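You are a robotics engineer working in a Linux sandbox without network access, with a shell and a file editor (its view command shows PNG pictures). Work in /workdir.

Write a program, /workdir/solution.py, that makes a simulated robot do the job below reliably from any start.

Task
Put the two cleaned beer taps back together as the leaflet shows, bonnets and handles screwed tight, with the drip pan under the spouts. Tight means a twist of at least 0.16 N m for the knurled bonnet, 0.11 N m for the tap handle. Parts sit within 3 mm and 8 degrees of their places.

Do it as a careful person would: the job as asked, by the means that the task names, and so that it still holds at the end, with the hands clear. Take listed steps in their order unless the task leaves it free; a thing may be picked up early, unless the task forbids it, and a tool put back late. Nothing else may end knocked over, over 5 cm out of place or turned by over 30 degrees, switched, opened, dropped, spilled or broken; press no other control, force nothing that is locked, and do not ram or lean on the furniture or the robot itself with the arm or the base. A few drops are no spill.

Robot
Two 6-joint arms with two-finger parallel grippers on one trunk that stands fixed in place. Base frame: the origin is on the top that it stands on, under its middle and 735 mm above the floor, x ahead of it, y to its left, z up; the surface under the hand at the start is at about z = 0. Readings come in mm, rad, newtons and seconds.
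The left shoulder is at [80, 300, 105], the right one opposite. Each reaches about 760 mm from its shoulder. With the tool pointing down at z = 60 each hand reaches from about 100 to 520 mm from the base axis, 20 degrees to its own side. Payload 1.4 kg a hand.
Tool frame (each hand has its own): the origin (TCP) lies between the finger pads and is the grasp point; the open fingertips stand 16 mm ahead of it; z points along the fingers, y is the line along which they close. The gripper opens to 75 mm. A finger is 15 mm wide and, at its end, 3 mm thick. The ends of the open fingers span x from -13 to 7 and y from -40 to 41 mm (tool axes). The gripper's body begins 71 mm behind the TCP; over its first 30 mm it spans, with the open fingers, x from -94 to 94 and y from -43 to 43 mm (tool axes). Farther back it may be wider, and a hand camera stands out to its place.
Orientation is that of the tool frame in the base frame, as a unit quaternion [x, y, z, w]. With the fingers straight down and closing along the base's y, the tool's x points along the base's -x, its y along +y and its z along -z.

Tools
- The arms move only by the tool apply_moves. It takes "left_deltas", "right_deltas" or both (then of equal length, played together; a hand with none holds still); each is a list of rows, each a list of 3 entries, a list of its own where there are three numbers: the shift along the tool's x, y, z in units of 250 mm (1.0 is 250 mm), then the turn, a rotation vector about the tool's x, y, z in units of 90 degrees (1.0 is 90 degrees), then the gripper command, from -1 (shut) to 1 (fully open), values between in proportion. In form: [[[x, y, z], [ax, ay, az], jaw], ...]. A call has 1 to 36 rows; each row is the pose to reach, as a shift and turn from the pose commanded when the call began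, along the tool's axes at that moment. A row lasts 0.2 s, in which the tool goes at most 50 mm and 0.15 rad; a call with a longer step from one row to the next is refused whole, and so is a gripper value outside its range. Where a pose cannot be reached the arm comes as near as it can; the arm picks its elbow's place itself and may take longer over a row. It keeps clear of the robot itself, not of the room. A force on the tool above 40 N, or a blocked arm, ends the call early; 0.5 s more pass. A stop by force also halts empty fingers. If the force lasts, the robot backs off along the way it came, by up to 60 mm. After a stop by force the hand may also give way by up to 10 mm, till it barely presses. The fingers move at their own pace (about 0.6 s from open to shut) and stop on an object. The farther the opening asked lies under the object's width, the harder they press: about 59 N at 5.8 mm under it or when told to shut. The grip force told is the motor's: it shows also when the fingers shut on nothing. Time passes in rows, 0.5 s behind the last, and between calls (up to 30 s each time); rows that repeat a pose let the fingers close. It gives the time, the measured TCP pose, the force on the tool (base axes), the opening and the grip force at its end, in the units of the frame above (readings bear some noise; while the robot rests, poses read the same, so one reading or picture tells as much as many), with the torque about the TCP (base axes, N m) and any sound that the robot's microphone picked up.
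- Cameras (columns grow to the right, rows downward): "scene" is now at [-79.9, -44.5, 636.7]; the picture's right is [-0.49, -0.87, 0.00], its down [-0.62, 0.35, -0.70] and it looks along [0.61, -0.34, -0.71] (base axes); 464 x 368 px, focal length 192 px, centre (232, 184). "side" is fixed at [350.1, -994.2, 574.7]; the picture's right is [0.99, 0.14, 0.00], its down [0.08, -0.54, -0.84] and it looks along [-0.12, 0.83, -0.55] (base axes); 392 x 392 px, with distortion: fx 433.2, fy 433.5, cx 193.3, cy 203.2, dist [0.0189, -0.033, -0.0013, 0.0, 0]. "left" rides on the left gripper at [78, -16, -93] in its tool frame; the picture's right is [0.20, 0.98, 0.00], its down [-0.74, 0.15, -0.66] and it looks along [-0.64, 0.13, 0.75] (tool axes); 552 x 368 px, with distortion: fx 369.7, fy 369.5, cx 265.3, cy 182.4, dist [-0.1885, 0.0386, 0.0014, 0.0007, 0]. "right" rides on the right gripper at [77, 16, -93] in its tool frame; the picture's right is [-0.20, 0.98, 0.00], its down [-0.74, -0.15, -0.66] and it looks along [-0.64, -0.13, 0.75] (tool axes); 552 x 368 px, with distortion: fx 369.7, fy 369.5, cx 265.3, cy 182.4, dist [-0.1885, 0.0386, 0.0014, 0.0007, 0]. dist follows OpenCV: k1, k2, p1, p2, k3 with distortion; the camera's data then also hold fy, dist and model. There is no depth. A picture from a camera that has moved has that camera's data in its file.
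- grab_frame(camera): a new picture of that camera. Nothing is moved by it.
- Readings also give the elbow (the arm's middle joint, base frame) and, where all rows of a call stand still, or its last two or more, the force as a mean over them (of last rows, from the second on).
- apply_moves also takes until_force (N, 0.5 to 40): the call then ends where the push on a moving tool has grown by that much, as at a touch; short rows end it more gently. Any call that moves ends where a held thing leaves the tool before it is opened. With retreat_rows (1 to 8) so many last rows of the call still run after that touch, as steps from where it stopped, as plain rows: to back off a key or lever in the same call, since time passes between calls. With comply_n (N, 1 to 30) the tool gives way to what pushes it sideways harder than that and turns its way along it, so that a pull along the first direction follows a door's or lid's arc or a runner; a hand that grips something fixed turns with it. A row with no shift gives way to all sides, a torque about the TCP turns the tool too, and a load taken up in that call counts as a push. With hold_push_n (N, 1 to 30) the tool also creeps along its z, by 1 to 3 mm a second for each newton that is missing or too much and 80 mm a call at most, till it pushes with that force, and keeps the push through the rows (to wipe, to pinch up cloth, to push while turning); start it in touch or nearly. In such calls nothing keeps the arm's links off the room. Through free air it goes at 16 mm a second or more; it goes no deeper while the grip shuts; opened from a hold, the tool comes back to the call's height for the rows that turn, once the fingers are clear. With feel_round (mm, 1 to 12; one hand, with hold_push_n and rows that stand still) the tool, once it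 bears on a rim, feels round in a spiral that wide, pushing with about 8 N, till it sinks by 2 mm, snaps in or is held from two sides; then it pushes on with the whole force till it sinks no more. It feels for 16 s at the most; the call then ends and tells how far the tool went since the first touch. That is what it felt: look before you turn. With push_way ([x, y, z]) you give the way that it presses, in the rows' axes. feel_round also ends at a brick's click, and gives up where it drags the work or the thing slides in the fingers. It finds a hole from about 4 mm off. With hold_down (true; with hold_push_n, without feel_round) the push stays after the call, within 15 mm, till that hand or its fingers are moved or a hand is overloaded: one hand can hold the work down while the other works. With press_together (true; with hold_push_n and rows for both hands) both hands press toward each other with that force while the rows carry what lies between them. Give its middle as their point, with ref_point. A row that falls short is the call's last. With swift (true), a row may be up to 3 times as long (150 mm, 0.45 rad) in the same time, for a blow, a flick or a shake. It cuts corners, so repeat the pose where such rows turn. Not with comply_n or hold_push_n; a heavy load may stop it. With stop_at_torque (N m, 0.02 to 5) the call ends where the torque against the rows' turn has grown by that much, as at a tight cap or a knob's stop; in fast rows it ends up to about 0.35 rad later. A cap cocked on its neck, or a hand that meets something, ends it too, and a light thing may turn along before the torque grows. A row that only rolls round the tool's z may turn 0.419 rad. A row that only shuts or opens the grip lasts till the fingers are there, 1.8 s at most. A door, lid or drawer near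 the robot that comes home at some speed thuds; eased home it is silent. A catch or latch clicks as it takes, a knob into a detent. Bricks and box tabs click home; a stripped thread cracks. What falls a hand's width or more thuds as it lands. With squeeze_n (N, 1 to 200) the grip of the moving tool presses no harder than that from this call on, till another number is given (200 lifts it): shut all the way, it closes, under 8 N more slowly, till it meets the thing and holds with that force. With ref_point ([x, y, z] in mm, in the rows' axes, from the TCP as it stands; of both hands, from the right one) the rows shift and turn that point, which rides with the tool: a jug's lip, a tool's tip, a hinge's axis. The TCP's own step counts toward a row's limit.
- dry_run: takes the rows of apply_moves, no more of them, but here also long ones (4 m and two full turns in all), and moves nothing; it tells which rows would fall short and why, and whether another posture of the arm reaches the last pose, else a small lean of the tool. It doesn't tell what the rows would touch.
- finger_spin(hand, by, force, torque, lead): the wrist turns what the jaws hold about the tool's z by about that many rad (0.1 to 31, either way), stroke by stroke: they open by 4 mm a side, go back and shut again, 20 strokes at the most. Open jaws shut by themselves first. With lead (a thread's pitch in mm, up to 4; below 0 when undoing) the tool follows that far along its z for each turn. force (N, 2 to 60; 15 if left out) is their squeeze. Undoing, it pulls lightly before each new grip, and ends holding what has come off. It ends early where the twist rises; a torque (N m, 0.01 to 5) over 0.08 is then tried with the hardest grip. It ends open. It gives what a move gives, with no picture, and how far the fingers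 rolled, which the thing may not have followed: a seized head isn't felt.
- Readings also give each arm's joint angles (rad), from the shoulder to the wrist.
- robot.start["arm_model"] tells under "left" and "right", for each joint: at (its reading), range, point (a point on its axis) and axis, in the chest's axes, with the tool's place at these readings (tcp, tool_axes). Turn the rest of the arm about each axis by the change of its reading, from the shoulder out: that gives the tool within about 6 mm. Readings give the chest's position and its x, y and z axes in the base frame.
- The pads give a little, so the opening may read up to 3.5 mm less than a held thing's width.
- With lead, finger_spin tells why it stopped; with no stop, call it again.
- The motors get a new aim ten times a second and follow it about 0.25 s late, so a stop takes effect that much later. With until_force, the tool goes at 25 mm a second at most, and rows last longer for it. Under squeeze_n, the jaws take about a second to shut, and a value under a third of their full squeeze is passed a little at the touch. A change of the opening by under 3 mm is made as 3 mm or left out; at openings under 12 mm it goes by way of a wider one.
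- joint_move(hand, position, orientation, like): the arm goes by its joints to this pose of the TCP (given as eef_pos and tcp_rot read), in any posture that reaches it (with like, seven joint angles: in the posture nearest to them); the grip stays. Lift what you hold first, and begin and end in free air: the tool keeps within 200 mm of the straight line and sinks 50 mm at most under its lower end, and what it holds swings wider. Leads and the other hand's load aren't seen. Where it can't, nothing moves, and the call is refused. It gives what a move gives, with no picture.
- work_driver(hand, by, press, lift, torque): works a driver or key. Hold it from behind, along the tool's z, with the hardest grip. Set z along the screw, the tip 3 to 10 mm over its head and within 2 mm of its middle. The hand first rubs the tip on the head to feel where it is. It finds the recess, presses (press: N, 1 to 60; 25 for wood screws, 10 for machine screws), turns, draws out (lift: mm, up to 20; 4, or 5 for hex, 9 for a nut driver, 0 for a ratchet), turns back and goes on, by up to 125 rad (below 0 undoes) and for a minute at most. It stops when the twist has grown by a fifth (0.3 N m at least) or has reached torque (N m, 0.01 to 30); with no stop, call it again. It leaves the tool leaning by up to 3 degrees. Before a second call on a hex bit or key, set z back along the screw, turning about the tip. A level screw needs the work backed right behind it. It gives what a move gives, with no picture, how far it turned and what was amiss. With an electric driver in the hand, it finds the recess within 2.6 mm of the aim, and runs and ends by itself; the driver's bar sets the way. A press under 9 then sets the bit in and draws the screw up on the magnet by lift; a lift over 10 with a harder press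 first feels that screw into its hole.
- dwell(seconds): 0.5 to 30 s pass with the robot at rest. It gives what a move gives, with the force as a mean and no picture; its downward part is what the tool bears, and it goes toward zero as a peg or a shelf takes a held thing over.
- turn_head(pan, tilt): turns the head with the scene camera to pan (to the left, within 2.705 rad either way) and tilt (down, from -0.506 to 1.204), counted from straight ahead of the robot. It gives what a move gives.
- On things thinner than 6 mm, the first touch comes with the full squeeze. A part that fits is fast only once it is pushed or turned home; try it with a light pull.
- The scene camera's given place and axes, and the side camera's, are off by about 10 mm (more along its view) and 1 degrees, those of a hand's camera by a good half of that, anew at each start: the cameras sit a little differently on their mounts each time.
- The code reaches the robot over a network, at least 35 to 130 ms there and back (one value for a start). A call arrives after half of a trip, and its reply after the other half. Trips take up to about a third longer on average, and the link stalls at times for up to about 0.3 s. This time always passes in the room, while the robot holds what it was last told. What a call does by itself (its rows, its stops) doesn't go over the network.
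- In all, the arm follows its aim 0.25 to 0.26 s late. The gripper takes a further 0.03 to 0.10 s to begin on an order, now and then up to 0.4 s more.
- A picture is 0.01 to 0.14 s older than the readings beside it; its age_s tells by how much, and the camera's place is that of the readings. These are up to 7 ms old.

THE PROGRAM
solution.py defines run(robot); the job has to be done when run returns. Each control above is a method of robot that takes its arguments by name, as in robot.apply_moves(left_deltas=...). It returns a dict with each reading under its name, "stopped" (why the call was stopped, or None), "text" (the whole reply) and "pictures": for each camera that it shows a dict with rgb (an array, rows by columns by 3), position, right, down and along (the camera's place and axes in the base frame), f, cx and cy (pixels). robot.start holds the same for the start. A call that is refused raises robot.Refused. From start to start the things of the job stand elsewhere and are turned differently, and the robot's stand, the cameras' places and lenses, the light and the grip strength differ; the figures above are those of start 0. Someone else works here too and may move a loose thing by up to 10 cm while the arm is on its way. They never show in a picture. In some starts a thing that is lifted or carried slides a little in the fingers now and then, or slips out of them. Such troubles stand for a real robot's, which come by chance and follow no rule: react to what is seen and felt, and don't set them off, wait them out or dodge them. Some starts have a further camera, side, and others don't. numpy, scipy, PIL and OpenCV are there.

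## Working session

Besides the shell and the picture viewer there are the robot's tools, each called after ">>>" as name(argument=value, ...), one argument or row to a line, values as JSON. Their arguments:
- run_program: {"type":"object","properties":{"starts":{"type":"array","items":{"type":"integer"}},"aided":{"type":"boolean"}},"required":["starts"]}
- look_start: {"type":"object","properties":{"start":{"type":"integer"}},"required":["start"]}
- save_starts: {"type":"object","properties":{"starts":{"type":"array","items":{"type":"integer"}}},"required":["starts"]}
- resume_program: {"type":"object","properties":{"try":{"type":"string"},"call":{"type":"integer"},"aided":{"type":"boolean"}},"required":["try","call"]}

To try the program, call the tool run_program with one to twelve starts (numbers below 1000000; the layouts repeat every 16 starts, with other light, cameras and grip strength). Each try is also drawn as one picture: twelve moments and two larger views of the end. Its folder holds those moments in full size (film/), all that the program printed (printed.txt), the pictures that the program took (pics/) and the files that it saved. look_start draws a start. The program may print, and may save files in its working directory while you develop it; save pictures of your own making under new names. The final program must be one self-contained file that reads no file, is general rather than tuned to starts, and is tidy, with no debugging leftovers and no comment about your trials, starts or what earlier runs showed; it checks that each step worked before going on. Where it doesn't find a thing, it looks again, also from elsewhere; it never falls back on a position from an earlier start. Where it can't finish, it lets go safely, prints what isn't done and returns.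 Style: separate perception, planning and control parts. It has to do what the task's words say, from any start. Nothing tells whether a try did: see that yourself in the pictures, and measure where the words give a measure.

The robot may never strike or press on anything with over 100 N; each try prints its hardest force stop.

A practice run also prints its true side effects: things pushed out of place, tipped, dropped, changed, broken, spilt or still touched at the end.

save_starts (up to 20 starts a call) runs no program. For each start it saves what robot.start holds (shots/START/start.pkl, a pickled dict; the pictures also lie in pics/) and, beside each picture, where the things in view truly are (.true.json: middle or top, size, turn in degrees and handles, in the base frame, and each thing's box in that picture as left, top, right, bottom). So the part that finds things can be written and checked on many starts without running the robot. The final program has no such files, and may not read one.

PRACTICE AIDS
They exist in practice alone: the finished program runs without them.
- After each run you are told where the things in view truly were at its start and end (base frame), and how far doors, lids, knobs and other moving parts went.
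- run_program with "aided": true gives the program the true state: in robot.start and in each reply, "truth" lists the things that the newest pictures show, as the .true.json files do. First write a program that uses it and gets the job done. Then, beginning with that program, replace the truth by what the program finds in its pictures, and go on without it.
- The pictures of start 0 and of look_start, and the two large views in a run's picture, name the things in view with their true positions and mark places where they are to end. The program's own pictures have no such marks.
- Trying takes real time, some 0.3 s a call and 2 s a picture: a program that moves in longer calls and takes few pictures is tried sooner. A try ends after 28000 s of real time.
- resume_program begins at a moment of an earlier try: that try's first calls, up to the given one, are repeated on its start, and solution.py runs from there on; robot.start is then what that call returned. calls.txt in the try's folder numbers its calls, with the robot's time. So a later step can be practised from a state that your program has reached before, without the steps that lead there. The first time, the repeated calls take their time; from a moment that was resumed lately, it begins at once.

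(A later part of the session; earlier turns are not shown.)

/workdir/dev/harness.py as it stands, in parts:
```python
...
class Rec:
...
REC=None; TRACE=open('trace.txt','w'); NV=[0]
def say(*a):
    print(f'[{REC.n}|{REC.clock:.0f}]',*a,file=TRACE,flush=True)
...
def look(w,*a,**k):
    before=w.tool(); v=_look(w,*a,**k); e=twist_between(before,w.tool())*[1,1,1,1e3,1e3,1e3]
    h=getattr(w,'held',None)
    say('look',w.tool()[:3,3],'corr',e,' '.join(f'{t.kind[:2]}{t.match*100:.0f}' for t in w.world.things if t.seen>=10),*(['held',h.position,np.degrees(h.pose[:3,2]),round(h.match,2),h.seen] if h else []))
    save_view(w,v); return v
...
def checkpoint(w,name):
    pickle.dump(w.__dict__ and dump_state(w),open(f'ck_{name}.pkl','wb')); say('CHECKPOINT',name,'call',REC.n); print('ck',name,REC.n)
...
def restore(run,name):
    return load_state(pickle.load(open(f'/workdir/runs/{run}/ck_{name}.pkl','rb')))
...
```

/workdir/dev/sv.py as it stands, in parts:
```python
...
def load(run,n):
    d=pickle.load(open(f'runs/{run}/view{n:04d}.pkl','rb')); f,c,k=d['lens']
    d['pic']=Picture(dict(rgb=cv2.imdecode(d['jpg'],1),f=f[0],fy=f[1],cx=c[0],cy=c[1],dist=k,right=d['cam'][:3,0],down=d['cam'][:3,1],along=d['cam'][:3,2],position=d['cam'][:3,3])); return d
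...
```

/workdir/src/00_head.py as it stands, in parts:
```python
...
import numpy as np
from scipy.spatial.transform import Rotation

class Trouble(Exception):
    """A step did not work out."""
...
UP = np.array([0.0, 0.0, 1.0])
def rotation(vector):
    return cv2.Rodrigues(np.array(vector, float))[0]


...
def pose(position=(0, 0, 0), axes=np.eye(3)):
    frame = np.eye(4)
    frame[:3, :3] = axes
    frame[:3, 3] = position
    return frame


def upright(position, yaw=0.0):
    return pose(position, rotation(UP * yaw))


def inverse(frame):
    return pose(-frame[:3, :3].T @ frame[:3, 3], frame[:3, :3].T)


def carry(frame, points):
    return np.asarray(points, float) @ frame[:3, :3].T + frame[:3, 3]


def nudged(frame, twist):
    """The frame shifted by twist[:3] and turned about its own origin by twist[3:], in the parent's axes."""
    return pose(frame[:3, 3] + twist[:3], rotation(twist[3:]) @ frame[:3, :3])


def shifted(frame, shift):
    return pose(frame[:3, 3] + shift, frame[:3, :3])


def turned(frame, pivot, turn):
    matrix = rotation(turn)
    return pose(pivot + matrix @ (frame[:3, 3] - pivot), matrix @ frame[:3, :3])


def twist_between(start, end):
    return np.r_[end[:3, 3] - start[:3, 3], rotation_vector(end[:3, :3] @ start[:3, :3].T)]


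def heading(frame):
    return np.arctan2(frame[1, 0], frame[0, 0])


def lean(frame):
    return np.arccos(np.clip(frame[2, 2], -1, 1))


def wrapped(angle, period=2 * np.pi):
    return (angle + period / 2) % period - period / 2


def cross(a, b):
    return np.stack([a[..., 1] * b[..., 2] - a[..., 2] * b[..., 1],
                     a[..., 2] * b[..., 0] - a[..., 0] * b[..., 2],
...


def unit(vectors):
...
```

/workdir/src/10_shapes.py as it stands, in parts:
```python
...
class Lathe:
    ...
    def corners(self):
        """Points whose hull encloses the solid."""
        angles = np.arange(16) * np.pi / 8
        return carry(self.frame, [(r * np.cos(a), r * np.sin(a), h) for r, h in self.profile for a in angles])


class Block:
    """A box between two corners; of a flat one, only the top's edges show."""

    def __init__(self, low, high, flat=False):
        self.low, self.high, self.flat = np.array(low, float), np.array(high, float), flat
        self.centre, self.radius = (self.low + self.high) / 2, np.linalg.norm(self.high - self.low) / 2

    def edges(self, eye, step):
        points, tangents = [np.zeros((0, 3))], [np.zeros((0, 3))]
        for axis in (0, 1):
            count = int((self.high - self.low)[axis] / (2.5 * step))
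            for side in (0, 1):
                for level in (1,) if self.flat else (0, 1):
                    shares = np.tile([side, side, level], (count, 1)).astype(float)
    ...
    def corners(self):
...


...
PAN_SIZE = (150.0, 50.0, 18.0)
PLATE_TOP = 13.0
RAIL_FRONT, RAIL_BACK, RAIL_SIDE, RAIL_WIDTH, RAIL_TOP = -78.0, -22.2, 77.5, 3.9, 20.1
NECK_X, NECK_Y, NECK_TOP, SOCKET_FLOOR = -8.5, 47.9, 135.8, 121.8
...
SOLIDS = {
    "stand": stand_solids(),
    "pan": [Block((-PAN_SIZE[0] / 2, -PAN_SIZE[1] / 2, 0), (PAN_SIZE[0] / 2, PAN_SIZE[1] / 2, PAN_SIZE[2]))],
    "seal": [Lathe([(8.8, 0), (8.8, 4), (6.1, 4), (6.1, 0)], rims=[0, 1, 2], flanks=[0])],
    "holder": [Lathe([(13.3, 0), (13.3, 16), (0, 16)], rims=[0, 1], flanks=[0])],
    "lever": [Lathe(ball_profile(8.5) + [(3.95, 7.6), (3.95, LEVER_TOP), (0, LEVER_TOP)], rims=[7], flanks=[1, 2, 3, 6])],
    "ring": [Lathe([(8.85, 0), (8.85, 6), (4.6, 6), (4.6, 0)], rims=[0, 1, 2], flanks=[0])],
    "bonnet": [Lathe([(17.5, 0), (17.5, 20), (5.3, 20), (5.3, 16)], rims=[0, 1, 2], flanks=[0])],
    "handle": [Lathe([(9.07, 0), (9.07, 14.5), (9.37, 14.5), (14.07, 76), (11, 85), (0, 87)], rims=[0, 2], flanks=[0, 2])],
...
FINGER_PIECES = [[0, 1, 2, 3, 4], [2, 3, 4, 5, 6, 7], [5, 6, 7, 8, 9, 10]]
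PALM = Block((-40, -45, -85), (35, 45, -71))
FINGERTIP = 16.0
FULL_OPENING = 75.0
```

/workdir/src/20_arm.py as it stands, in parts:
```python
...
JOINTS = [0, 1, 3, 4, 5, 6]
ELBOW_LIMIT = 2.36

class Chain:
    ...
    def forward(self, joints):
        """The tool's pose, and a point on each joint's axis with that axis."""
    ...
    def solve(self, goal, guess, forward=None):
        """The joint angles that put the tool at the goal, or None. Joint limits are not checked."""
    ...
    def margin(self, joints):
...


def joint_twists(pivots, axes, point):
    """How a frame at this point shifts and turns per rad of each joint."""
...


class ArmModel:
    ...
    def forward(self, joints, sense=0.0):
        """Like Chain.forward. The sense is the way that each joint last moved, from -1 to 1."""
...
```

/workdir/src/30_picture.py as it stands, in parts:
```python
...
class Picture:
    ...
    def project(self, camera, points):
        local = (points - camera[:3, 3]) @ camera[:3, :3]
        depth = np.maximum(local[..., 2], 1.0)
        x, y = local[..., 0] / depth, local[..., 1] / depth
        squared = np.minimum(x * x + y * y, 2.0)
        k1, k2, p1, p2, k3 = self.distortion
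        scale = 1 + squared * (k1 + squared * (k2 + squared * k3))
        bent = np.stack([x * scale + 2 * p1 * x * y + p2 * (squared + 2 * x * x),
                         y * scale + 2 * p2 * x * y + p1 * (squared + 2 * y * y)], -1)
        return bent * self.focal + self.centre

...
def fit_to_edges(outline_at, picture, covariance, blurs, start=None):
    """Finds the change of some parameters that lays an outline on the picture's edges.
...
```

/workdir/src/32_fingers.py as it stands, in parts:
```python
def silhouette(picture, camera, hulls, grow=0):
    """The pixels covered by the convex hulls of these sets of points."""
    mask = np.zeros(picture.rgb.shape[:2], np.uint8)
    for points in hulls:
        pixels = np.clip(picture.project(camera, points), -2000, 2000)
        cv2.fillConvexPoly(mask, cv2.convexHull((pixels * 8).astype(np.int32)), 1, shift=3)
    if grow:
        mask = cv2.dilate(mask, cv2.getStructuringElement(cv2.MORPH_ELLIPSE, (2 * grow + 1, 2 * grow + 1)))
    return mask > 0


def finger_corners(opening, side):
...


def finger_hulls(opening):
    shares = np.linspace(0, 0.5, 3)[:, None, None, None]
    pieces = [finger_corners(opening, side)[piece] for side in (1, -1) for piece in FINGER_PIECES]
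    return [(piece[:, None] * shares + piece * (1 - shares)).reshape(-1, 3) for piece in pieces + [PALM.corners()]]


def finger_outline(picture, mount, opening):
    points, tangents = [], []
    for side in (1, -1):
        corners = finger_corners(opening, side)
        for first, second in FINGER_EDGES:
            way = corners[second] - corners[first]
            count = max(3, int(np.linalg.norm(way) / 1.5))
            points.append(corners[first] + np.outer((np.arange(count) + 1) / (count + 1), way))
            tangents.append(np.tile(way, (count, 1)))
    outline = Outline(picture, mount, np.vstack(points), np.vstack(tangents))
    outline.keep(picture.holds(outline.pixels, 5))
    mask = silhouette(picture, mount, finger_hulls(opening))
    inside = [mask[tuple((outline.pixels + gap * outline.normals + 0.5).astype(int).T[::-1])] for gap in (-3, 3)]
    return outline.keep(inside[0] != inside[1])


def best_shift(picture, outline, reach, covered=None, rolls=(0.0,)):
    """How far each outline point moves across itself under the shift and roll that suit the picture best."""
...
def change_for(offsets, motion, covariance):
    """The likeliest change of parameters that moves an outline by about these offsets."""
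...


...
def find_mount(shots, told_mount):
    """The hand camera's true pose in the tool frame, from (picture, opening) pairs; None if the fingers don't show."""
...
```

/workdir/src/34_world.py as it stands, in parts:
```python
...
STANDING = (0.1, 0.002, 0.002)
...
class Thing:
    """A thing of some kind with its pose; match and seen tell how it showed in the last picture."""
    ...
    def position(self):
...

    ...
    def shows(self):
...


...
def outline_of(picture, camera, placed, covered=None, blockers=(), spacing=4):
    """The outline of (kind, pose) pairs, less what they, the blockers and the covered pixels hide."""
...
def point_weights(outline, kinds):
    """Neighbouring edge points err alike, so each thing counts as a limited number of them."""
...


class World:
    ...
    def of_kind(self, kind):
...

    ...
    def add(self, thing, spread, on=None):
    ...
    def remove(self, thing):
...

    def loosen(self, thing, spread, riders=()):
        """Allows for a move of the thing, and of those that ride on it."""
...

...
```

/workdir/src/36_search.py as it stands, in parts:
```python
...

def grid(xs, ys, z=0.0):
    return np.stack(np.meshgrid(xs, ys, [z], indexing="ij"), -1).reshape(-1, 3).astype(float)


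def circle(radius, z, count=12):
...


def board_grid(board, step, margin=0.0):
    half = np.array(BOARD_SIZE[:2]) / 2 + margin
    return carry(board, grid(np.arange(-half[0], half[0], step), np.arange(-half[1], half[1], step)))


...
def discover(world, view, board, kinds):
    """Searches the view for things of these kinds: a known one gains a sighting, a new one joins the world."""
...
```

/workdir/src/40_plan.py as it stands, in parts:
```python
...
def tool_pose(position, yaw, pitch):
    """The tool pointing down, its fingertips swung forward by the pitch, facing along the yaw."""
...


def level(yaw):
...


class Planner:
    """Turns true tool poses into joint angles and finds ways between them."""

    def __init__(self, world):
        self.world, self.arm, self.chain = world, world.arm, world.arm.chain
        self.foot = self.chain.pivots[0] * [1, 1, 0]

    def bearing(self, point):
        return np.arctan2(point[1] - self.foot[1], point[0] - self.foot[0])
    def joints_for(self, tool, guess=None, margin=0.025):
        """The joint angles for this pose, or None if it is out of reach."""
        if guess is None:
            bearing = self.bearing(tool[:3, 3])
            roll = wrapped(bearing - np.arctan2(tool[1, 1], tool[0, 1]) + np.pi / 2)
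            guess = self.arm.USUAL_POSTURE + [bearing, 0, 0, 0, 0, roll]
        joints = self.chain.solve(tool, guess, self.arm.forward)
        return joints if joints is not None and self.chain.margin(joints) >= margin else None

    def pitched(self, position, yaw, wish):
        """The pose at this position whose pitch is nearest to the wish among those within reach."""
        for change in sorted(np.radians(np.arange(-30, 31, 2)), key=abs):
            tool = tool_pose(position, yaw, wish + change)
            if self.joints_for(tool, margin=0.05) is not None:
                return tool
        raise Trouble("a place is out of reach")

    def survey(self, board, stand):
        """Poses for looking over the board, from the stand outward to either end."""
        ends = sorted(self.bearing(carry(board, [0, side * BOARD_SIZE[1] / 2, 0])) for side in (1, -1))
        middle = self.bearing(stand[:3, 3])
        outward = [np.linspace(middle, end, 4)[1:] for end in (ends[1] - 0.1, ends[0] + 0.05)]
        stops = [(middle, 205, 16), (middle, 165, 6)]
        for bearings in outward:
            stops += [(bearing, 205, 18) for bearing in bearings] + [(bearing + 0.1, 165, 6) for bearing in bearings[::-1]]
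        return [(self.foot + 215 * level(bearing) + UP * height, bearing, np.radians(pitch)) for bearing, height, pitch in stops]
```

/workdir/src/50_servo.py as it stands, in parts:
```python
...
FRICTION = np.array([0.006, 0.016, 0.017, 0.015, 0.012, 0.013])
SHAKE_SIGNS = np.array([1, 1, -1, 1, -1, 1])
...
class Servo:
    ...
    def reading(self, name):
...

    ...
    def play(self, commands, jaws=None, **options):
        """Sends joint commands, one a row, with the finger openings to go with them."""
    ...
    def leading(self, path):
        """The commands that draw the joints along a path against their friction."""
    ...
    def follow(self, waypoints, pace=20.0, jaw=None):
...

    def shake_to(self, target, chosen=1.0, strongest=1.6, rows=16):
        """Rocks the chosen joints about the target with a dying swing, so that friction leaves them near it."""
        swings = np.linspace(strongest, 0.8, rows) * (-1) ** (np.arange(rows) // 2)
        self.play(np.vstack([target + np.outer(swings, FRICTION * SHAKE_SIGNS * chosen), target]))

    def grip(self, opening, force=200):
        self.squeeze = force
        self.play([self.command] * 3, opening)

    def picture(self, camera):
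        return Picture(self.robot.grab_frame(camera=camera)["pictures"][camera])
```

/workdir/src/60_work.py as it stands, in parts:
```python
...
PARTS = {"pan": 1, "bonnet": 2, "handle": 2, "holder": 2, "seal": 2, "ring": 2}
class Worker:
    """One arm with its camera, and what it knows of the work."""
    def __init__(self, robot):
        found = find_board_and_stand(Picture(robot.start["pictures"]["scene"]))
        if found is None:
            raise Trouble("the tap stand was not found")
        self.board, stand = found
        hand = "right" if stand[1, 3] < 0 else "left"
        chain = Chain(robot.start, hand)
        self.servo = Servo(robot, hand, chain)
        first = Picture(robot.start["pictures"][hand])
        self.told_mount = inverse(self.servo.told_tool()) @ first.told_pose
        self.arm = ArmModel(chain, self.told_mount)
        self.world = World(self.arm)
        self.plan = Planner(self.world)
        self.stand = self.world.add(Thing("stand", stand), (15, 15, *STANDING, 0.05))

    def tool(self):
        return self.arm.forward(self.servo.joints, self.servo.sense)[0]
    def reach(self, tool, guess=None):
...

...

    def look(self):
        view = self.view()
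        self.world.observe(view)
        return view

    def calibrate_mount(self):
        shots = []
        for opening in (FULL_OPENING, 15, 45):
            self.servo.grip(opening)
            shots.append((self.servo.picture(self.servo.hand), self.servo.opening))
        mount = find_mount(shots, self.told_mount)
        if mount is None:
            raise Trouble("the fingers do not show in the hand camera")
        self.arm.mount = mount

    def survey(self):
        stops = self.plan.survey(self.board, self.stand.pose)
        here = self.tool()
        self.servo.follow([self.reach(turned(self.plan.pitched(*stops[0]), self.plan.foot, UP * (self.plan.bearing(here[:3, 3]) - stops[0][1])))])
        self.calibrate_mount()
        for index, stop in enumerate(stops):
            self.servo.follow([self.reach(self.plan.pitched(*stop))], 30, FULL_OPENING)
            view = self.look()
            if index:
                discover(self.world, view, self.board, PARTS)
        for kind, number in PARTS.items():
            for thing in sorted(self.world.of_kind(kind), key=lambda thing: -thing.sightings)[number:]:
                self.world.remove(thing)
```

```bash
cd /workdir && python - <<'E'
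def sub(f,a,b):
    s=open(f).read(); assert a in s,(f,a); open(f,'w').write(s.replace(a,b))
sub('src/00_head.py','from scipy.spatial.transform','from scipy.spatial import ConvexHull\nfrom scipy.spatial.transform')
sub('src/20_arm.py','ELBOW_LIMIT = 2.36','ELBOW_LIMIT = 2.85')
sub('src/10_shapes.py','PAN_SIZE[1] / 2, PAN_SIZE[2]))]','PAN_SIZE[1] / 2, PAN_SIZE[2]), flat=True)]')
sub('src/10_shapes.py','(5.3, 20), (5.3, 16)]','(5.3, 20), (5.3, 16), (0, 16)]')
sub('src/10_shapes.py','''        return carry(self.frame, [(r * np.cos(a), r * np.sin(a), h) for r, h in self.profile for a in angles])
''','''        return carry(self.frame, [(r * np.cos(a), r * np.sin(a), h) for r, h in self.profile for a in angles])

    def skin(self):
        """Points all over the solid's surface."""
        stretches = [np.linspace(a, b, 2 + int(np.linalg.norm(b - a) / 10)) for a, b in zip(self.profile, self.profile[1:])]
        return carry(self.frame, np.vstack([circle(r, h, 3 + int(0.7 * r)) for r, h in np.unique(np.vstack(stretches), axis=0)]))
''')
sub('src/10_shapes.py','''(self.high - self.low)


BOARD''','''(self.high - self.low)

    def skin(self):
        """Points all over the box's top."""
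        return grid(*(np.linspace(a, b, 2 + int((b - a) / 12)) for a, b in zip(self.low[:2], self.high[:2])), self.high[2])


BOARD''')
s=open('src/36_search.py').read(); a=s.index('def grid'); b=s.index('def board_grid'); open('src/00_head.py','a').write(s[a:b]); open('src/36_search.py','w').write(s[:a]+s[b:])
sub('src/10_shapes.py','PALM = Block((-40, -45, -85), (35, 45, -71))','''FINGER_BASE = Block((-94, 0, -75), (12, 30, -58))
PALM = Block((-94, -43, -101), (35, 43, -71))
WRIST = Block((-80, -35, -190), (-10, 35, -101))
HAND_CAMERA = Block((60, -38, -122), (104, 38, -78))''')
sub('src/30_picture.py','''        x, y = local[..., 0] / depth, local[..., 1] / depth
''','''        return self.through_lens(local[..., 0] / depth, local[..., 1] / depth)

    def through_lens(self, x, y):
''')
sub('src/32_fingers.py','''        pixels = np.clip(picture.project(camera, points), -2000, 2000)
        cv2.fillConvexPoly(mask, cv2.convexHull((pixels * 8).astype(np.int32)), 1, shift=3)
''','''        local = carry(inverse(camera), points)
        hull = cv2.convexHull((local[:, :2] / np.maximum(local[:, 2:], 1)).astype(np.float32))[:, 0]
        border = np.linspace(hull, np.roll(hull, -1, axis=0), 40, axis=1).reshape(-1, 2)
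        pixels = picture.through_lens(*np.clip(border, -1.3, 1.3).T)
        cv2.fillPoly(mask, [(pixels * 8).astype(np.int32)], 1, shift=3)
''')
s=open('src/32_fingers.py').read(); a=s.index('    shares = np.linspace(0, 0.5, 3)'); b=s.index('def finger_outline')
open('src/32_fingers.py','w').write(s[:a]+'    return [finger_corners(opening, side)[piece] for side in (1, -1) for piece in FINGER_PIECES] + [PALM.corners()]\n\n\n'+s[b:])
open('src/34_world.py','a').write('''class Load(Thing):
    """The part in the hand, with its pose in the tool frame. It may slide and swivel between the pads."""

    SLIP = np.array([1.0, 0.25, 1.0, 0.012, 0.03, 0.012])

    def __init__(self, kind, frame, grip_point):
        super().__init__(kind, frame)
        self.grip_point = grip_point
        self.covariance = np.diag((0.6 * self.SLIP) ** 2)

    def hulls(self):
        return [carry(self.pose, solid.corners()) for solid in SOLIDS[self.kind]]

    def _moved(self, change):
        return shifted(turned(self.pose, self.grip_point, change[3:]), change[:3])

    def _fit(self, view, mount, covariance, reach):
        def outline_at(change):
            outline = outline_of(view.picture, mount, [(self.kind, self._moved(change))], view.fingers, spacing=3)
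            return outline, outline.motion(self.grip_point + change[:3]), point_weights(outline, [self.kind])

        start = np.zeros(6)
        outline, motion, _ = outline_at(start)
        if reach and len(outline) >= 10:
            start = change_for(best_shift(view.picture, outline, reach, view.fingers), motion, covariance)
        change, covariance, outline, trust = fit_to_edges(outline_at, view.picture, covariance, (2.5, 1.5, 0.8), start)
        return trust.mean() if len(outline) >= 10 else 0.0, len(outline), change, covariance

    def observe(self, view, mount):
        """Corrects the pose by the picture, allowing for a slip if that suits it clearly better."""
        steady = self._fit(view, mount, self.covariance + np.diag((0.25 * self.SLIP) ** 2), 0)
        slipped = self._fit(view, mount, self.covariance + np.diag((self.SLIP * [3, 1, 3, 2, 4, 2]) ** 2), 24)
        self.match, self.seen, change, covariance = slipped if slipped[0] > steady[0] + 0.04 else steady
        if self.shows():
            self.pose, self.covariance = self._moved(change), covariance
        view.covered = view.fingers | silhouette(view.picture, mount, self.hulls(), 3)


''')
sub('src/40_plan.py','''class Planner:''','''SKINS = {kind: np.vstack([solid.skin() for solid in solids]) for kind, solids in SOLIDS.items()}
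TRAVEL_GAP = 14.0


def leaned(tool, pivot, bearing, angle):
    """The tool swung about the pivot so that it points farther out along the bearing."""
    return turned(tool, pivot, -angle * level(bearing + np.pi / 2))


def holding(load, tool, position, axis=UP):
    """The tool pose nearest to the given one that has its load at this position, along this axis."""
    present = (tool @ load.pose)[:3, 2]
    tool = turned(tool, tool[:3, 3], unit(cross(present, axis)) * np.arccos(np.clip(present @ axis, -1, 1)))
    return shifted(tool, position - carry(tool, load.position))


class Room:
    """Tells how far the hand and its load keep from the things and the board."""

    def __init__(self, things, opening, load=None):
        self.points = np.vstack([carry(thing.pose, SKINS[thing.kind]) for thing in things])
        pieces = finger_hulls(opening) + [WRIST.corners(), HAND_CAMERA.corners()] + (load.hulls() if load else [])
        pieces += [(FINGER_BASE.corners() + [0, opening / 2, 0]) * [1, side, 1] for side in (1, -1)]
        self.corners = np.vstack(pieces)
        self.pieces = [(piece.min(0) - 30, piece.max(0) + 30, np.unique(ConvexHull(piece).equations.round(3), axis=0)) for piece in pieces]

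    def gap(self, tool):
        local = carry(inverse(tool), self.points)
        local = local[(np.abs(local) < 220).all(1)]
        gap = min(30.0, carry(tool, self.corners)[:, 2].min())
        for low, high, faces in self.pieces:
            near = local[((local > low) & (local < high)).all(1)]
            if len(near):
                gap = min(gap, (near @ faces[:, :3].T + faces[:, 3]).max(1).min())
        return gap


class Planner:''')
sub('src/40_plan.py','''        return joints if joints is not None and self.chain.margin(joints) >= margin else None
''','''        return joints if joints is not None and self.chain.margin(joints) >= margin and self._spares_itself(joints) else None

    def _spares_itself(self, joints):
        tool, pivots, _ = self.chain.forward(joints)
        trunk = np.vstack([np.linspace(self.foot, pivots[1], 5), np.linspace(pivots[1], pivots[2], 12)])
        return np.linalg.norm(trunk - carry(tool, self.arm.mount[:3, 3]), axis=1).min() > 90

    def nearest(self, tool, margin=0.05):
        """Joint angles for this position, with the tool leaned no more than its reach requires; or None."""
        for angle in sorted(np.radians(np.arange(-20, 41, 2)), key=abs):
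            joints = self.joints_for(leaned(tool, tool[:3, 3], self.bearing(tool[:3, 3]), angle), margin=margin)
            if joints is not None:
                return joints
        return None

    def _ways_out(self, joints):
        """Ways from a pose into free air: none, straight up, and up and back toward the arm's foot."""
        tool = self.arm.forward(joints)[0]
        outward = level(self.bearing(tool[:3, 3]))
        back = -outward * max(0.0, (tool[:3, 3] - self.foot) @ outward - 200)
        lists = [[UP * rise] for rise in (25, 60, 100, 150, 200)]
        lists += [[UP * rise, UP * rise + back] for rise in (25, 70, 120)] + [[back], [back, back + UP * 110]]
        ways = [[self.nearest(shifted(tool, shift)) for shift in shifts] for shifts in lists]
        return [[joints]] + [[joints] + way for way in ways if all(stop is not None for stop in way)]

    def route(self, start, goal, room):
        """The shortest clear way between two postures, as a list of postures after the first."""
        ends = [self.arm.forward(joints)[0] for joints in (start, goal)]
        end_gaps, known = [room.gap(end) - 1.5 for end in ends], {}

        def clear(first, second):
            key = (id(first), id(second))
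            if key not in known:
                steps = np.linspace(first, second, 2 + int(np.abs(second - first).max() / 0.03))
                tools = (self.arm.forward(joints)[0] for joints in steps)
                known[key] = all(room.gap(tool) >= min(TRAVEL_GAP, *(gap + 0.15 * np.linalg.norm((tool - end)[:3, 3]) for gap, end in zip(end_gaps, ends)))
                                 for tool in tools)
            return known[key]

        if clear(start, goal):
            return [goal]
        ways_in = self._ways_out(goal)
        ways = [out + back[::-1] for out in self._ways_out(start) for back in ways_in]
        for way in sorted(ways, key=lambda way: np.abs(np.diff(way, axis=0) * [1.5, 1.5, 1, 0.5, 0.5, 0.3]).max(1).sum()):
            if all(clear(first, second) for first, second in zip(way, way[1:])):
                return way[1:]
        raise Trouble("there is no clear way")

    def least_pitch(self, tools_at, wish):
        """The smallest pitch from the wish on at which all of tools_at(pitch) are within reach."""
        for pitch in wish + np.radians(np.arange(0, 40)):
            if all(self.joints_for(tool, margin=0.045) is not None for tool in tools_at(pitch)):
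                return pitch
        raise Trouble("a place is out of reach")
''')
s=open('src/40_plan.py').read(); a=s.index('    def pitched'); b=s.index('    def survey'); s=s[:a]+s[b:]
s=s.replace('return [(self.foot + 215 * level(bearing) + UP * height, bearing, np.radians(pitch))','return [tool_pose(self.foot + 215 * level(bearing) + UP * height, bearing, np.radians(pitch))')
open('src/40_plan.py','w').write(s)
sub('src/50_servo.py','''FRICTION * SHAKE_SIGNS * chosen), target]))
''','''FRICTION * SHAKE_SIGNS * chosen), target]))
        self.sense = self.sense * (1 - chosen)

    def shake_along(self, path, chosen=1.0, strength=1.1):
        """Follows a path while rocking the chosen joints just enough to keep them from sticking."""
        swings = strength * (-1) ** (np.arange(len(path)) // 2)
        self.play(np.vstack([path + np.outer(swings, FRICTION * SHAKE_SIGNS * chosen), path[-1]]))
        self.sense = self.sense * (1 - chosen)
''')
s=open('src/60_work.py').read(); s=s[:s.index('    def look(self)')]
s=s.replace('''(15, 15, *STANDING, 0.05))
''','''(15, 15, *STANDING, 0.05))
        self.riders, self.held = [], None
''')
s+='''    def look(self):
        view = self.view()
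        if self.held:
            self.held.observe(view, self.arm.mount)
        self.world.observe(view)
        return view

    # ---- moving

    def travel(self, tool, opening=None, pace=25.0):
        """Goes by a clear way to this position, leaning the tool more if its reach requires it."""
        goal = self.plan.nearest(tool, 0.03)
        if goal is None:
            raise Trouble("a place is out of reach")
        widest = max(self.servo.opening, opening or 0)
        self.servo.follow(self.plan.route(self.servo.joints, goal, Room(self.world.things, widest, self.held)), pace, opening)

    def line(self, tool, step, start=None):
        """The joint path of a straight move to this pose."""
        start = self.tool() if start is None else start
        twist, path = twist_between(start, tool), [self.servo.joints]
        count = 1 + int(max(np.linalg.norm(twist[:3]), 150 * np.linalg.norm(twist[3:])) / step)
        for i in range(count):
            path.append(self.reach(nudged(start, twist * (i + 1) / count), path[-1]))
        return np.array(path[1:])

    def slide(self, tool, step=4.0):
        self.servo.play(self.servo.leading(self.line(tool, step)))

    def glide(self, tool, step=1.0):
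        """A slow and exact straight move."""
        path = self.line(tool, step)
        self.servo.shake_along(np.vstack([path] + [path[-1]] * 3))

    def rates(self, point):
        """How a point of the tool frame moves per rad of each joint."""
        tool, pivots, axes = self.arm.forward(self.servo.joints, self.servo.sense)
        return joint_twists(pivots, axes, carry(tool, point))[:3]

    def trim(self, point, goal, across=0.35, height=0.8, tries=5):
        """Brings a point of the tool frame to the goal with the wrist and the shoulder alone."""
        for _ in range(tries):
            error, rates = goal - carry(self.tool(), point), self.rates(point)
            if np.linalg.norm(error[:2]) < across and abs(error[2]) < height:
                return
            change = np.zeros(6)
            change[[3, 4]] = np.linalg.solve(rates[:2, [3, 4]], error[:2])
            if abs((error - rates @ change)[2]) > height:
                change[[1, 3, 4]] = np.linalg.solve(rates[:, [1, 3, 4]], error)
            chosen = np.linalg.norm(rates * change, axis=0) > 0.5 * across
            self.servo.shake_to(self.servo.joints + change * chosen, chosen, 1.4, 10)

    def settle(self, tool, point, across=0.35, height=0.8):
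        self.servo.shake_to(self.reach(tool, self.servo.joints), rows=12)
        self.trim(point, carry(tool, point), across, height)

    def dip(self, point, depth, step=0.6):
        """Lowers a point of the tool frame with the shoulder alone, so that no other joint slips."""
        change = -depth / self.rates(point)[2, 1]
        shares = np.linspace(0, 1, 2 + int(abs(depth) / step))
        self.servo.play(self.servo.joints + np.outer(shares * change + np.sign(change) * FRICTION[1], np.eye(6)[1]))

    def above(self, tool, point, gap):
        """The pose from which a dip by the gap leads to this one."""
        joints = self.reach(tool)
        _, pivots, axes = self.arm.forward(joints)
        joints[1] += gap / joint_twists(pivots, axes, carry(tool, point))[2, 1]
        return self.arm.forward(joints)[0]

    # ---- finding

    def calibrate_mount(self):
        shots = []
        for opening in (FULL_OPENING, 15, 45):
            self.servo.grip(opening)
            shots.append((self.servo.picture(self.servo.hand), self.servo.opening))
        mount = find_mount(shots, self.told_mount)
        if mount is None:
            raise Trouble("the fingers do not show in the hand camera")
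        self.arm.mount = mount

    def survey(self):
        stops = self.plan.survey(self.board, self.stand.pose)
        swing = self.plan.bearing(self.tool()[:3, 3]) - self.plan.bearing(stops[0][:3, 3])
        self.travel(turned(stops[0], self.plan.foot, UP * swing))
        self.calibrate_mount()
        for index, stop in enumerate(stops):
            self.travel(stop, FULL_OPENING, 30)
            view = self.look()
            if index:
                discover(self.world, view, self.board, PARTS)
        for kind, number in PARTS.items():
            for thing in sorted(self.world.of_kind(kind), key=lambda thing: -thing.sightings)[number:]:
                self.world.remove(thing)

    # ---- taking and leaving

    def take(self, part, grasp_for, opening, force, clear_height, across=0.5):
        """Grips a part. grasp_for(part) gives the tool's pose; clear_height is where the open fingers pass over it."""
        tip = np.array([0, 0, FINGERTIP])
        for rise, back in ((clear_height + 45, 25), (clear_height, 0)):
            grasp = grasp_for(part)
            self.travel(shifted(grasp, UP * rise + back * level(self.plan.bearing(part.position)) * (part.kind == "pan")), opening)
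            self.look()
        self.glide(grasp_for(part), 1.5)
        self.look()
        grasp = grasp_for(part)
        self.trim(tip, carry(grasp, tip), across, across)
        self.servo.grip(0, force)
        frame = inverse(self.tool()) @ part.pose
        grip_point = carry(frame, UP * ((carry(grasp, tip - UP * 4) - part.position) @ part.pose[:3, 2]))
        self.world.remove(part)
        self.held = Load(part.kind, shifted(frame, [0, -grip_point[1], 0]), grip_point * [1, 0, 1])
        self.look()

    def let_go(self, opening, frame=None, spread=(1, 1, 1, 0.03, 0.03, 0.02)):
        """Opens the fingers; the part joins those on the stand, at this pose or where it was held."""
        part = Thing(self.held.kind, self.tool() @ self.held.pose if frame is None else frame)
        self.servo.grip(opening)
        self.held = None
        self.riders.append(self.world.add(part, spread, self.stand))
        return part


'''
open('src/60_work.py','w').write(s)
E
cat > src/70_steps.py <<'E'
# ======================================================================================
# The steps of the leaflet
# ======================================================================================

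TIP = np.array([0.0, 0.0, FINGERTIP])


def by_tip(tip, yaw, pitch):
    """The tool pose that has the middle of the fingertips' ends at this point."""
    tool = tool_pose(tip, yaw, pitch)
    return shifted(tool, -tool[:3, :3] @ TIP)


def neck_top(worker, side):
    return worker.stand.point(NECK_X, side * NECK_Y, NECK_TOP)


def lay_pan(worker, pan):
    """Lays the pan on the front of the plate, tilted so that the hand keeps clear of the spouts."""
    def grasp_for(pan):
        bearing = worker.plan.bearing(pan.position)
        return by_tip(pan.point(z=7), bearing + wrapped(heading(pan.pose) - bearing, np.pi), 0)

    def laid(shift=(0, 0, 0)):
        tilt, middle = np.radians(25), -74
        frame = pose((middle, 0, PLATE_TOP + (middle + 85) * np.tan(tilt) + 0.5), rotation([0, -tilt, 0]))
        options = [worker.stand.pose @ shifted(frame, shift) @ upright(0, yaw) @ inverse(worker.held.pose) for yaw in (np.pi / 2, -np.pi / 2)]
        return max(options, key=lambda tool: -tool[:3, 0] @ worker.stand.pose[:3, 1])

    worker.take(pan, grasp_for, 68, 25, 22, 1.0)
    worker.slide(shifted(worker.tool(), UP * 30))
    worker.look()
    worker.travel(laid((-45, 0, 25)), pace=15)
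    worker.look()
    worker.slide(laid((-12, 0, 9)))
    worker.look()
    worker.glide(laid())
    pan = worker.let_go(57, worker.stand.pose @ upright((-74, 0, PLATE_TOP), np.pi / 2), (4, 1.5, 0.3, 0.01, 0.01, 0.03))
    tool = worker.tool()
    worker.slide(shifted(tool, -40 * tool[:3, 2] - 12 * worker.stand.pose[:3, 0]))
    return pan


def push_pan(worker, pan):
    def pushing(x, z=PLATE_TOP + 9):
        return by_tip(worker.stand.point(x - 5, 0, z - 4), heading(worker.stand.pose), np.radians(40))

    worker.travel(pushing(-125, 75), 40)
    worker.look()
    front = carry(inverse(worker.stand.pose), pan.position)[0] - PAN_SIZE[1] / 2
    worker.travel(pushing(front - 12, PLATE_TOP + 11), 14)
    worker.glide(pushing(RAIL_BACK - PAN_SIZE[1] + 4, PLATE_TOP + 11), 1.5)
    worker.slide(pushing(-105, 45))
    worker.world.remove(pan)
    pan.pose = worker.stand.pose @ upright((RAIL_BACK - PAN_SIZE[1] / 2, 0, PLATE_TOP), np.pi / 2)
    worker.world.add(pan, (2, 1.5, 0.2, 0.005, 0.005, 0.02), worker.stand)
    worker.world.loosen(worker.stand, (0.5, 0.5, 0, 0, 0, 0.003), worker.riders)
    worker.travel(pushing(-105, 90), 60)
    worker.look()


def fit_seal(worker, seal, side):
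    plan = worker.plan
    yaw = plan.bearing(neck_top(worker, side))
    pitch = plan.least_pitch(lambda pitch: [by_tip(neck_top(worker, side) + UP * 8, yaw, pitch)], np.radians(4))
    worker.take(seal, lambda seal: by_tip(seal.point(z=1.2), plan.bearing(seal.position), pitch), 30, 3, 12, 0.4)
    worker.slide(shifted(worker.tool(), UP * 20))
    worker.look()

    def seated(rise):
        return holding(worker.held, tool_pose(0, yaw, pitch), neck_top(worker, side) + UP * rise)

    worker.travel(shifted(seated(30), -35 * level(yaw)))
    worker.look()
    worker.travel(seated(12), pace=10)
    worker.look()
    point = worker.held.position
    worker.settle(worker.above(seated(0), point, 4), point, 1.0, 1.5)
    worker.look()
    point = worker.held.position
    worker.trim(point, carry(worker.above(seated(0), point, 4), point), 0.3)
    worker.dip(point, 5.5)
    worker.look()
    seal = worker.let_go(26, upright(neck_top(worker, side) - UP * (NECK_TOP - SOCKET_FLOOR)))
    worker.travel(shifted(worker.tool(), UP * 25 + 30 * level(yaw)), 50)
    worker.look()
    return seal


E
cat > dev/e3.py <<'E'
def main(robot):
    w=Worker(robot); w.survey(); checkpoint(w,'survey')
    def rel(t): f=inverse(w.stand.pose)@t.pose; return f[:3,3],np.degrees([heading(f),lean(f)])
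    pan=lay_pan(w,w.world.of_kind('pan')[0]); checkpoint(w,'laid'); push_pan(w,pan); say('pan',*rel(pan)); checkpoint(w,'pan')
    for side,seal in zip((-1,1),sorted(w.world.of_kind('seal'),key=lambda t:t.position[1])):
        fit_seal(w,seal,side); checkpoint(w,f'seal{side}')
E
cat >> dev/harness.py <<'E'
def _wrap(cls,name,after):
    f=getattr(cls,name)
    def g(s,*a,**k):
        n=REC.n; r=f(s,*a,**k); after(s,REC.n-n,*a,**k); return r
    setattr(cls,name,g)
_wrap(Worker,'trim',lambda w,n,point,goal,*a,**k: say('trim',n,np.round(goal-carry(w.tool(),point),2).tolist()))
_wrap(Worker,'glide',lambda w,n,tool,*a,**k: say('glide err',twist_between(w.tool(),tool)*[1,1,1,1e3,1e3,1e3],'F',w.servo.reading('ft_force')))
_wrap(Worker,'dip',lambda w,n,point,depth,*a,**k: say('dip',depth,'at',carry(inverse(w.stand.pose)@w.tool(),point),'F',w.servo.reading('ft_force')))
_wrap(Servo,'grip',lambda s,n,*a,**k: say('grip',a,s.opening,s.reading('finger_force')))
E
python dev/build.py solution.py dev/harness.py dev/e3.py; cat > dev/fake.py <<'E'
"""kinematic dry run of solution.py's main from a checkpoint (no pictures)"""
import sys,pickle,os,numpy as np
os.makedirs('/workdir/tmp/fake',exist_ok=True); os.chdir('/workdir/tmp/fake'); sys.path.insert(0,'/workdir')
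import solution as M
from scipy.spatial.transform import Rotation
class Fake:
    Refused=Exception
    def __init__(s): s.start={}; s.t=0
    def apply_moves(s,right_deltas,**k):
        S=W.servo; T0=S.chain.forward(S.command)[0]; last=T0; q=S.command
        for r in right_deltas:
            T=T0@M.pose(np.array(r[0])*250,M.rotation(np.array(r[1])*np.pi/2)); d=M.twist_between(last,T); assert np.linalg.norm(d[:3])<50 and np.linalg.norm(d[3:])<.15,d; last=T
        q=S.chain.solve(T,q); q=np.clip(S.joints,q-M.FRICTION,q+M.FRICTION) if np.abs(q-S.joints).max()>.03 else q; T=S.chain.forward(q)[0]; s.t+=.2*len(right_deltas)+.5; o=(r[2]+1)*37.5
        return {'text':'','stopped':None,'clock':s.t,'right_eef_pos':T[:3,3],'right_tcp_rot':Rotation.from_matrix(T[:3,:3]).as_quat(),'right_joint angles':np.insert(q,2,0),'right_opening':o if o>1 else 17,'right_finger_force':0,'right_ft_force':np.zeros(3),'right_torque':np.zeros(3)}
M.REC=M.Rec(Fake()); W=M.restore(sys.argv[1],sys.argv[2]); W.riders=getattr(W,'riders',[]); W.held=getattr(W,'held',None); W.servo.chain.high[2]=M.ELBOW_LIMIT
M.Worker.look=lambda w,*a:None
w=W; exec(sys.argv[3],dict(vars(M),w=W)); print('ok',M.REC.n,M.REC.clock)
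E
time python dev/fake.py 010_start0 survey "
pan=lay_pan(w,w.world.of_kind('pan')[0]); push_pan(w,pan)
for side,seal in zip((-1,1),sorted(w.world.of_kind('seal'),key=lambda t:t.position[1])): fit_seal(w,seal,side)"
```

```text
Traceback (most recent call last):
  File "/workdir/dev/fake.py", line 17, in <module>
    w=W; exec(sys.argv[3],dict(vars(M),w=W)); print('ok',M.REC.n,M.REC.clock)
         ~~~~^^^^^^^^^^^^^^^^^^^^^^^^^^^^^^^
  File "<string>", line 2, in <module>
  File "/workdir/solution.py", line 1413, in lay_pan
    worker.take(pan, grasp_for, 68, 25, 22, 1.0)
    ~~~~~~~~~~~^^^^^^^^^^^^^^^^^^^^^^^^^^^^^^^^^
  File "/workdir/solution.py", line 1362, in take
    self.travel(shifted(grasp, UP * rise + back * level(self.plan.bearing(part.position)) * (part.kind == "pan")), opening)
    ~~~~~~~~~~~^^^^^^^^^^^^^^^^^^^^^^^^^^^^^^^^^^^^^^^^^^^^^^^^^^^^^^^^^^^^^^^^^^^^^^^^^^^^^^^^^^^^^^^^^^^^^^^^^^^^^^^^^^^^
  File "/workdir/solution.py", line 1275, in travel
    self.servo.follow(self.plan.route(self.servo.joints, goal, Room(self.world.things, widest, self.held)), pace, opening)
                      ~~~~~~~~~~~~~~~^^^^^^^^^^^^^^^^^^^^^^^^^^^^^^^^^^^^^^^^^^^^^^^^^^^^^^^^^^^^^^^^^^^^^
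  File "/workdir/solution.py", line 1104, in route
    raise Trouble("there is no clear way")
solution.Trouble: there is no clear way

real	0m6.595s
user	0m6.289s
sys	0m0.150s
```

```bash
cd /workdir && wc -l src/*.py dev/*.py
```

```text
   104 src/00_head.py
   157 src/10_shapes.py
   117 src/20_arm.py
   136 src/30_picture.py
    84 src/32_fingers.py
   217 src/34_world.py
   175 src/36_search.py
   133 src/40_plan.py
    94 src/50_servo.py
   166 src/60_work.py
    89 src/70_steps.py
     9 dev/S.py
    23 dev/an1.py
    15 dev/an2.py
    15 dev/an3.py
     6 dev/build.py
    16 dev/e1.py
    10 dev/e2.py
     6 dev/e3.py
    38 dev/exp1.py
    23 dev/f1.py
    32 dev/f2.py
    11 dev/f3.py
    17 dev/fake.py
    11 dev/g1.py
    38 dev/g2.py
    10 dev/g3.py
    21 dev/g4.py
    36 dev/g5.py
    69 dev/harness.py
    24 dev/kin.py
    23 dev/lib0.py
    14 dev/mont.py
    11 dev/rec.py
    20 dev/sv.py
     7 dev/t1.py
     7 dev/t2.py
    20 dev/t3.py
     9 dev/t4.py
   161 dev/v0.py
    17 dev/view.py
  2191 total
```

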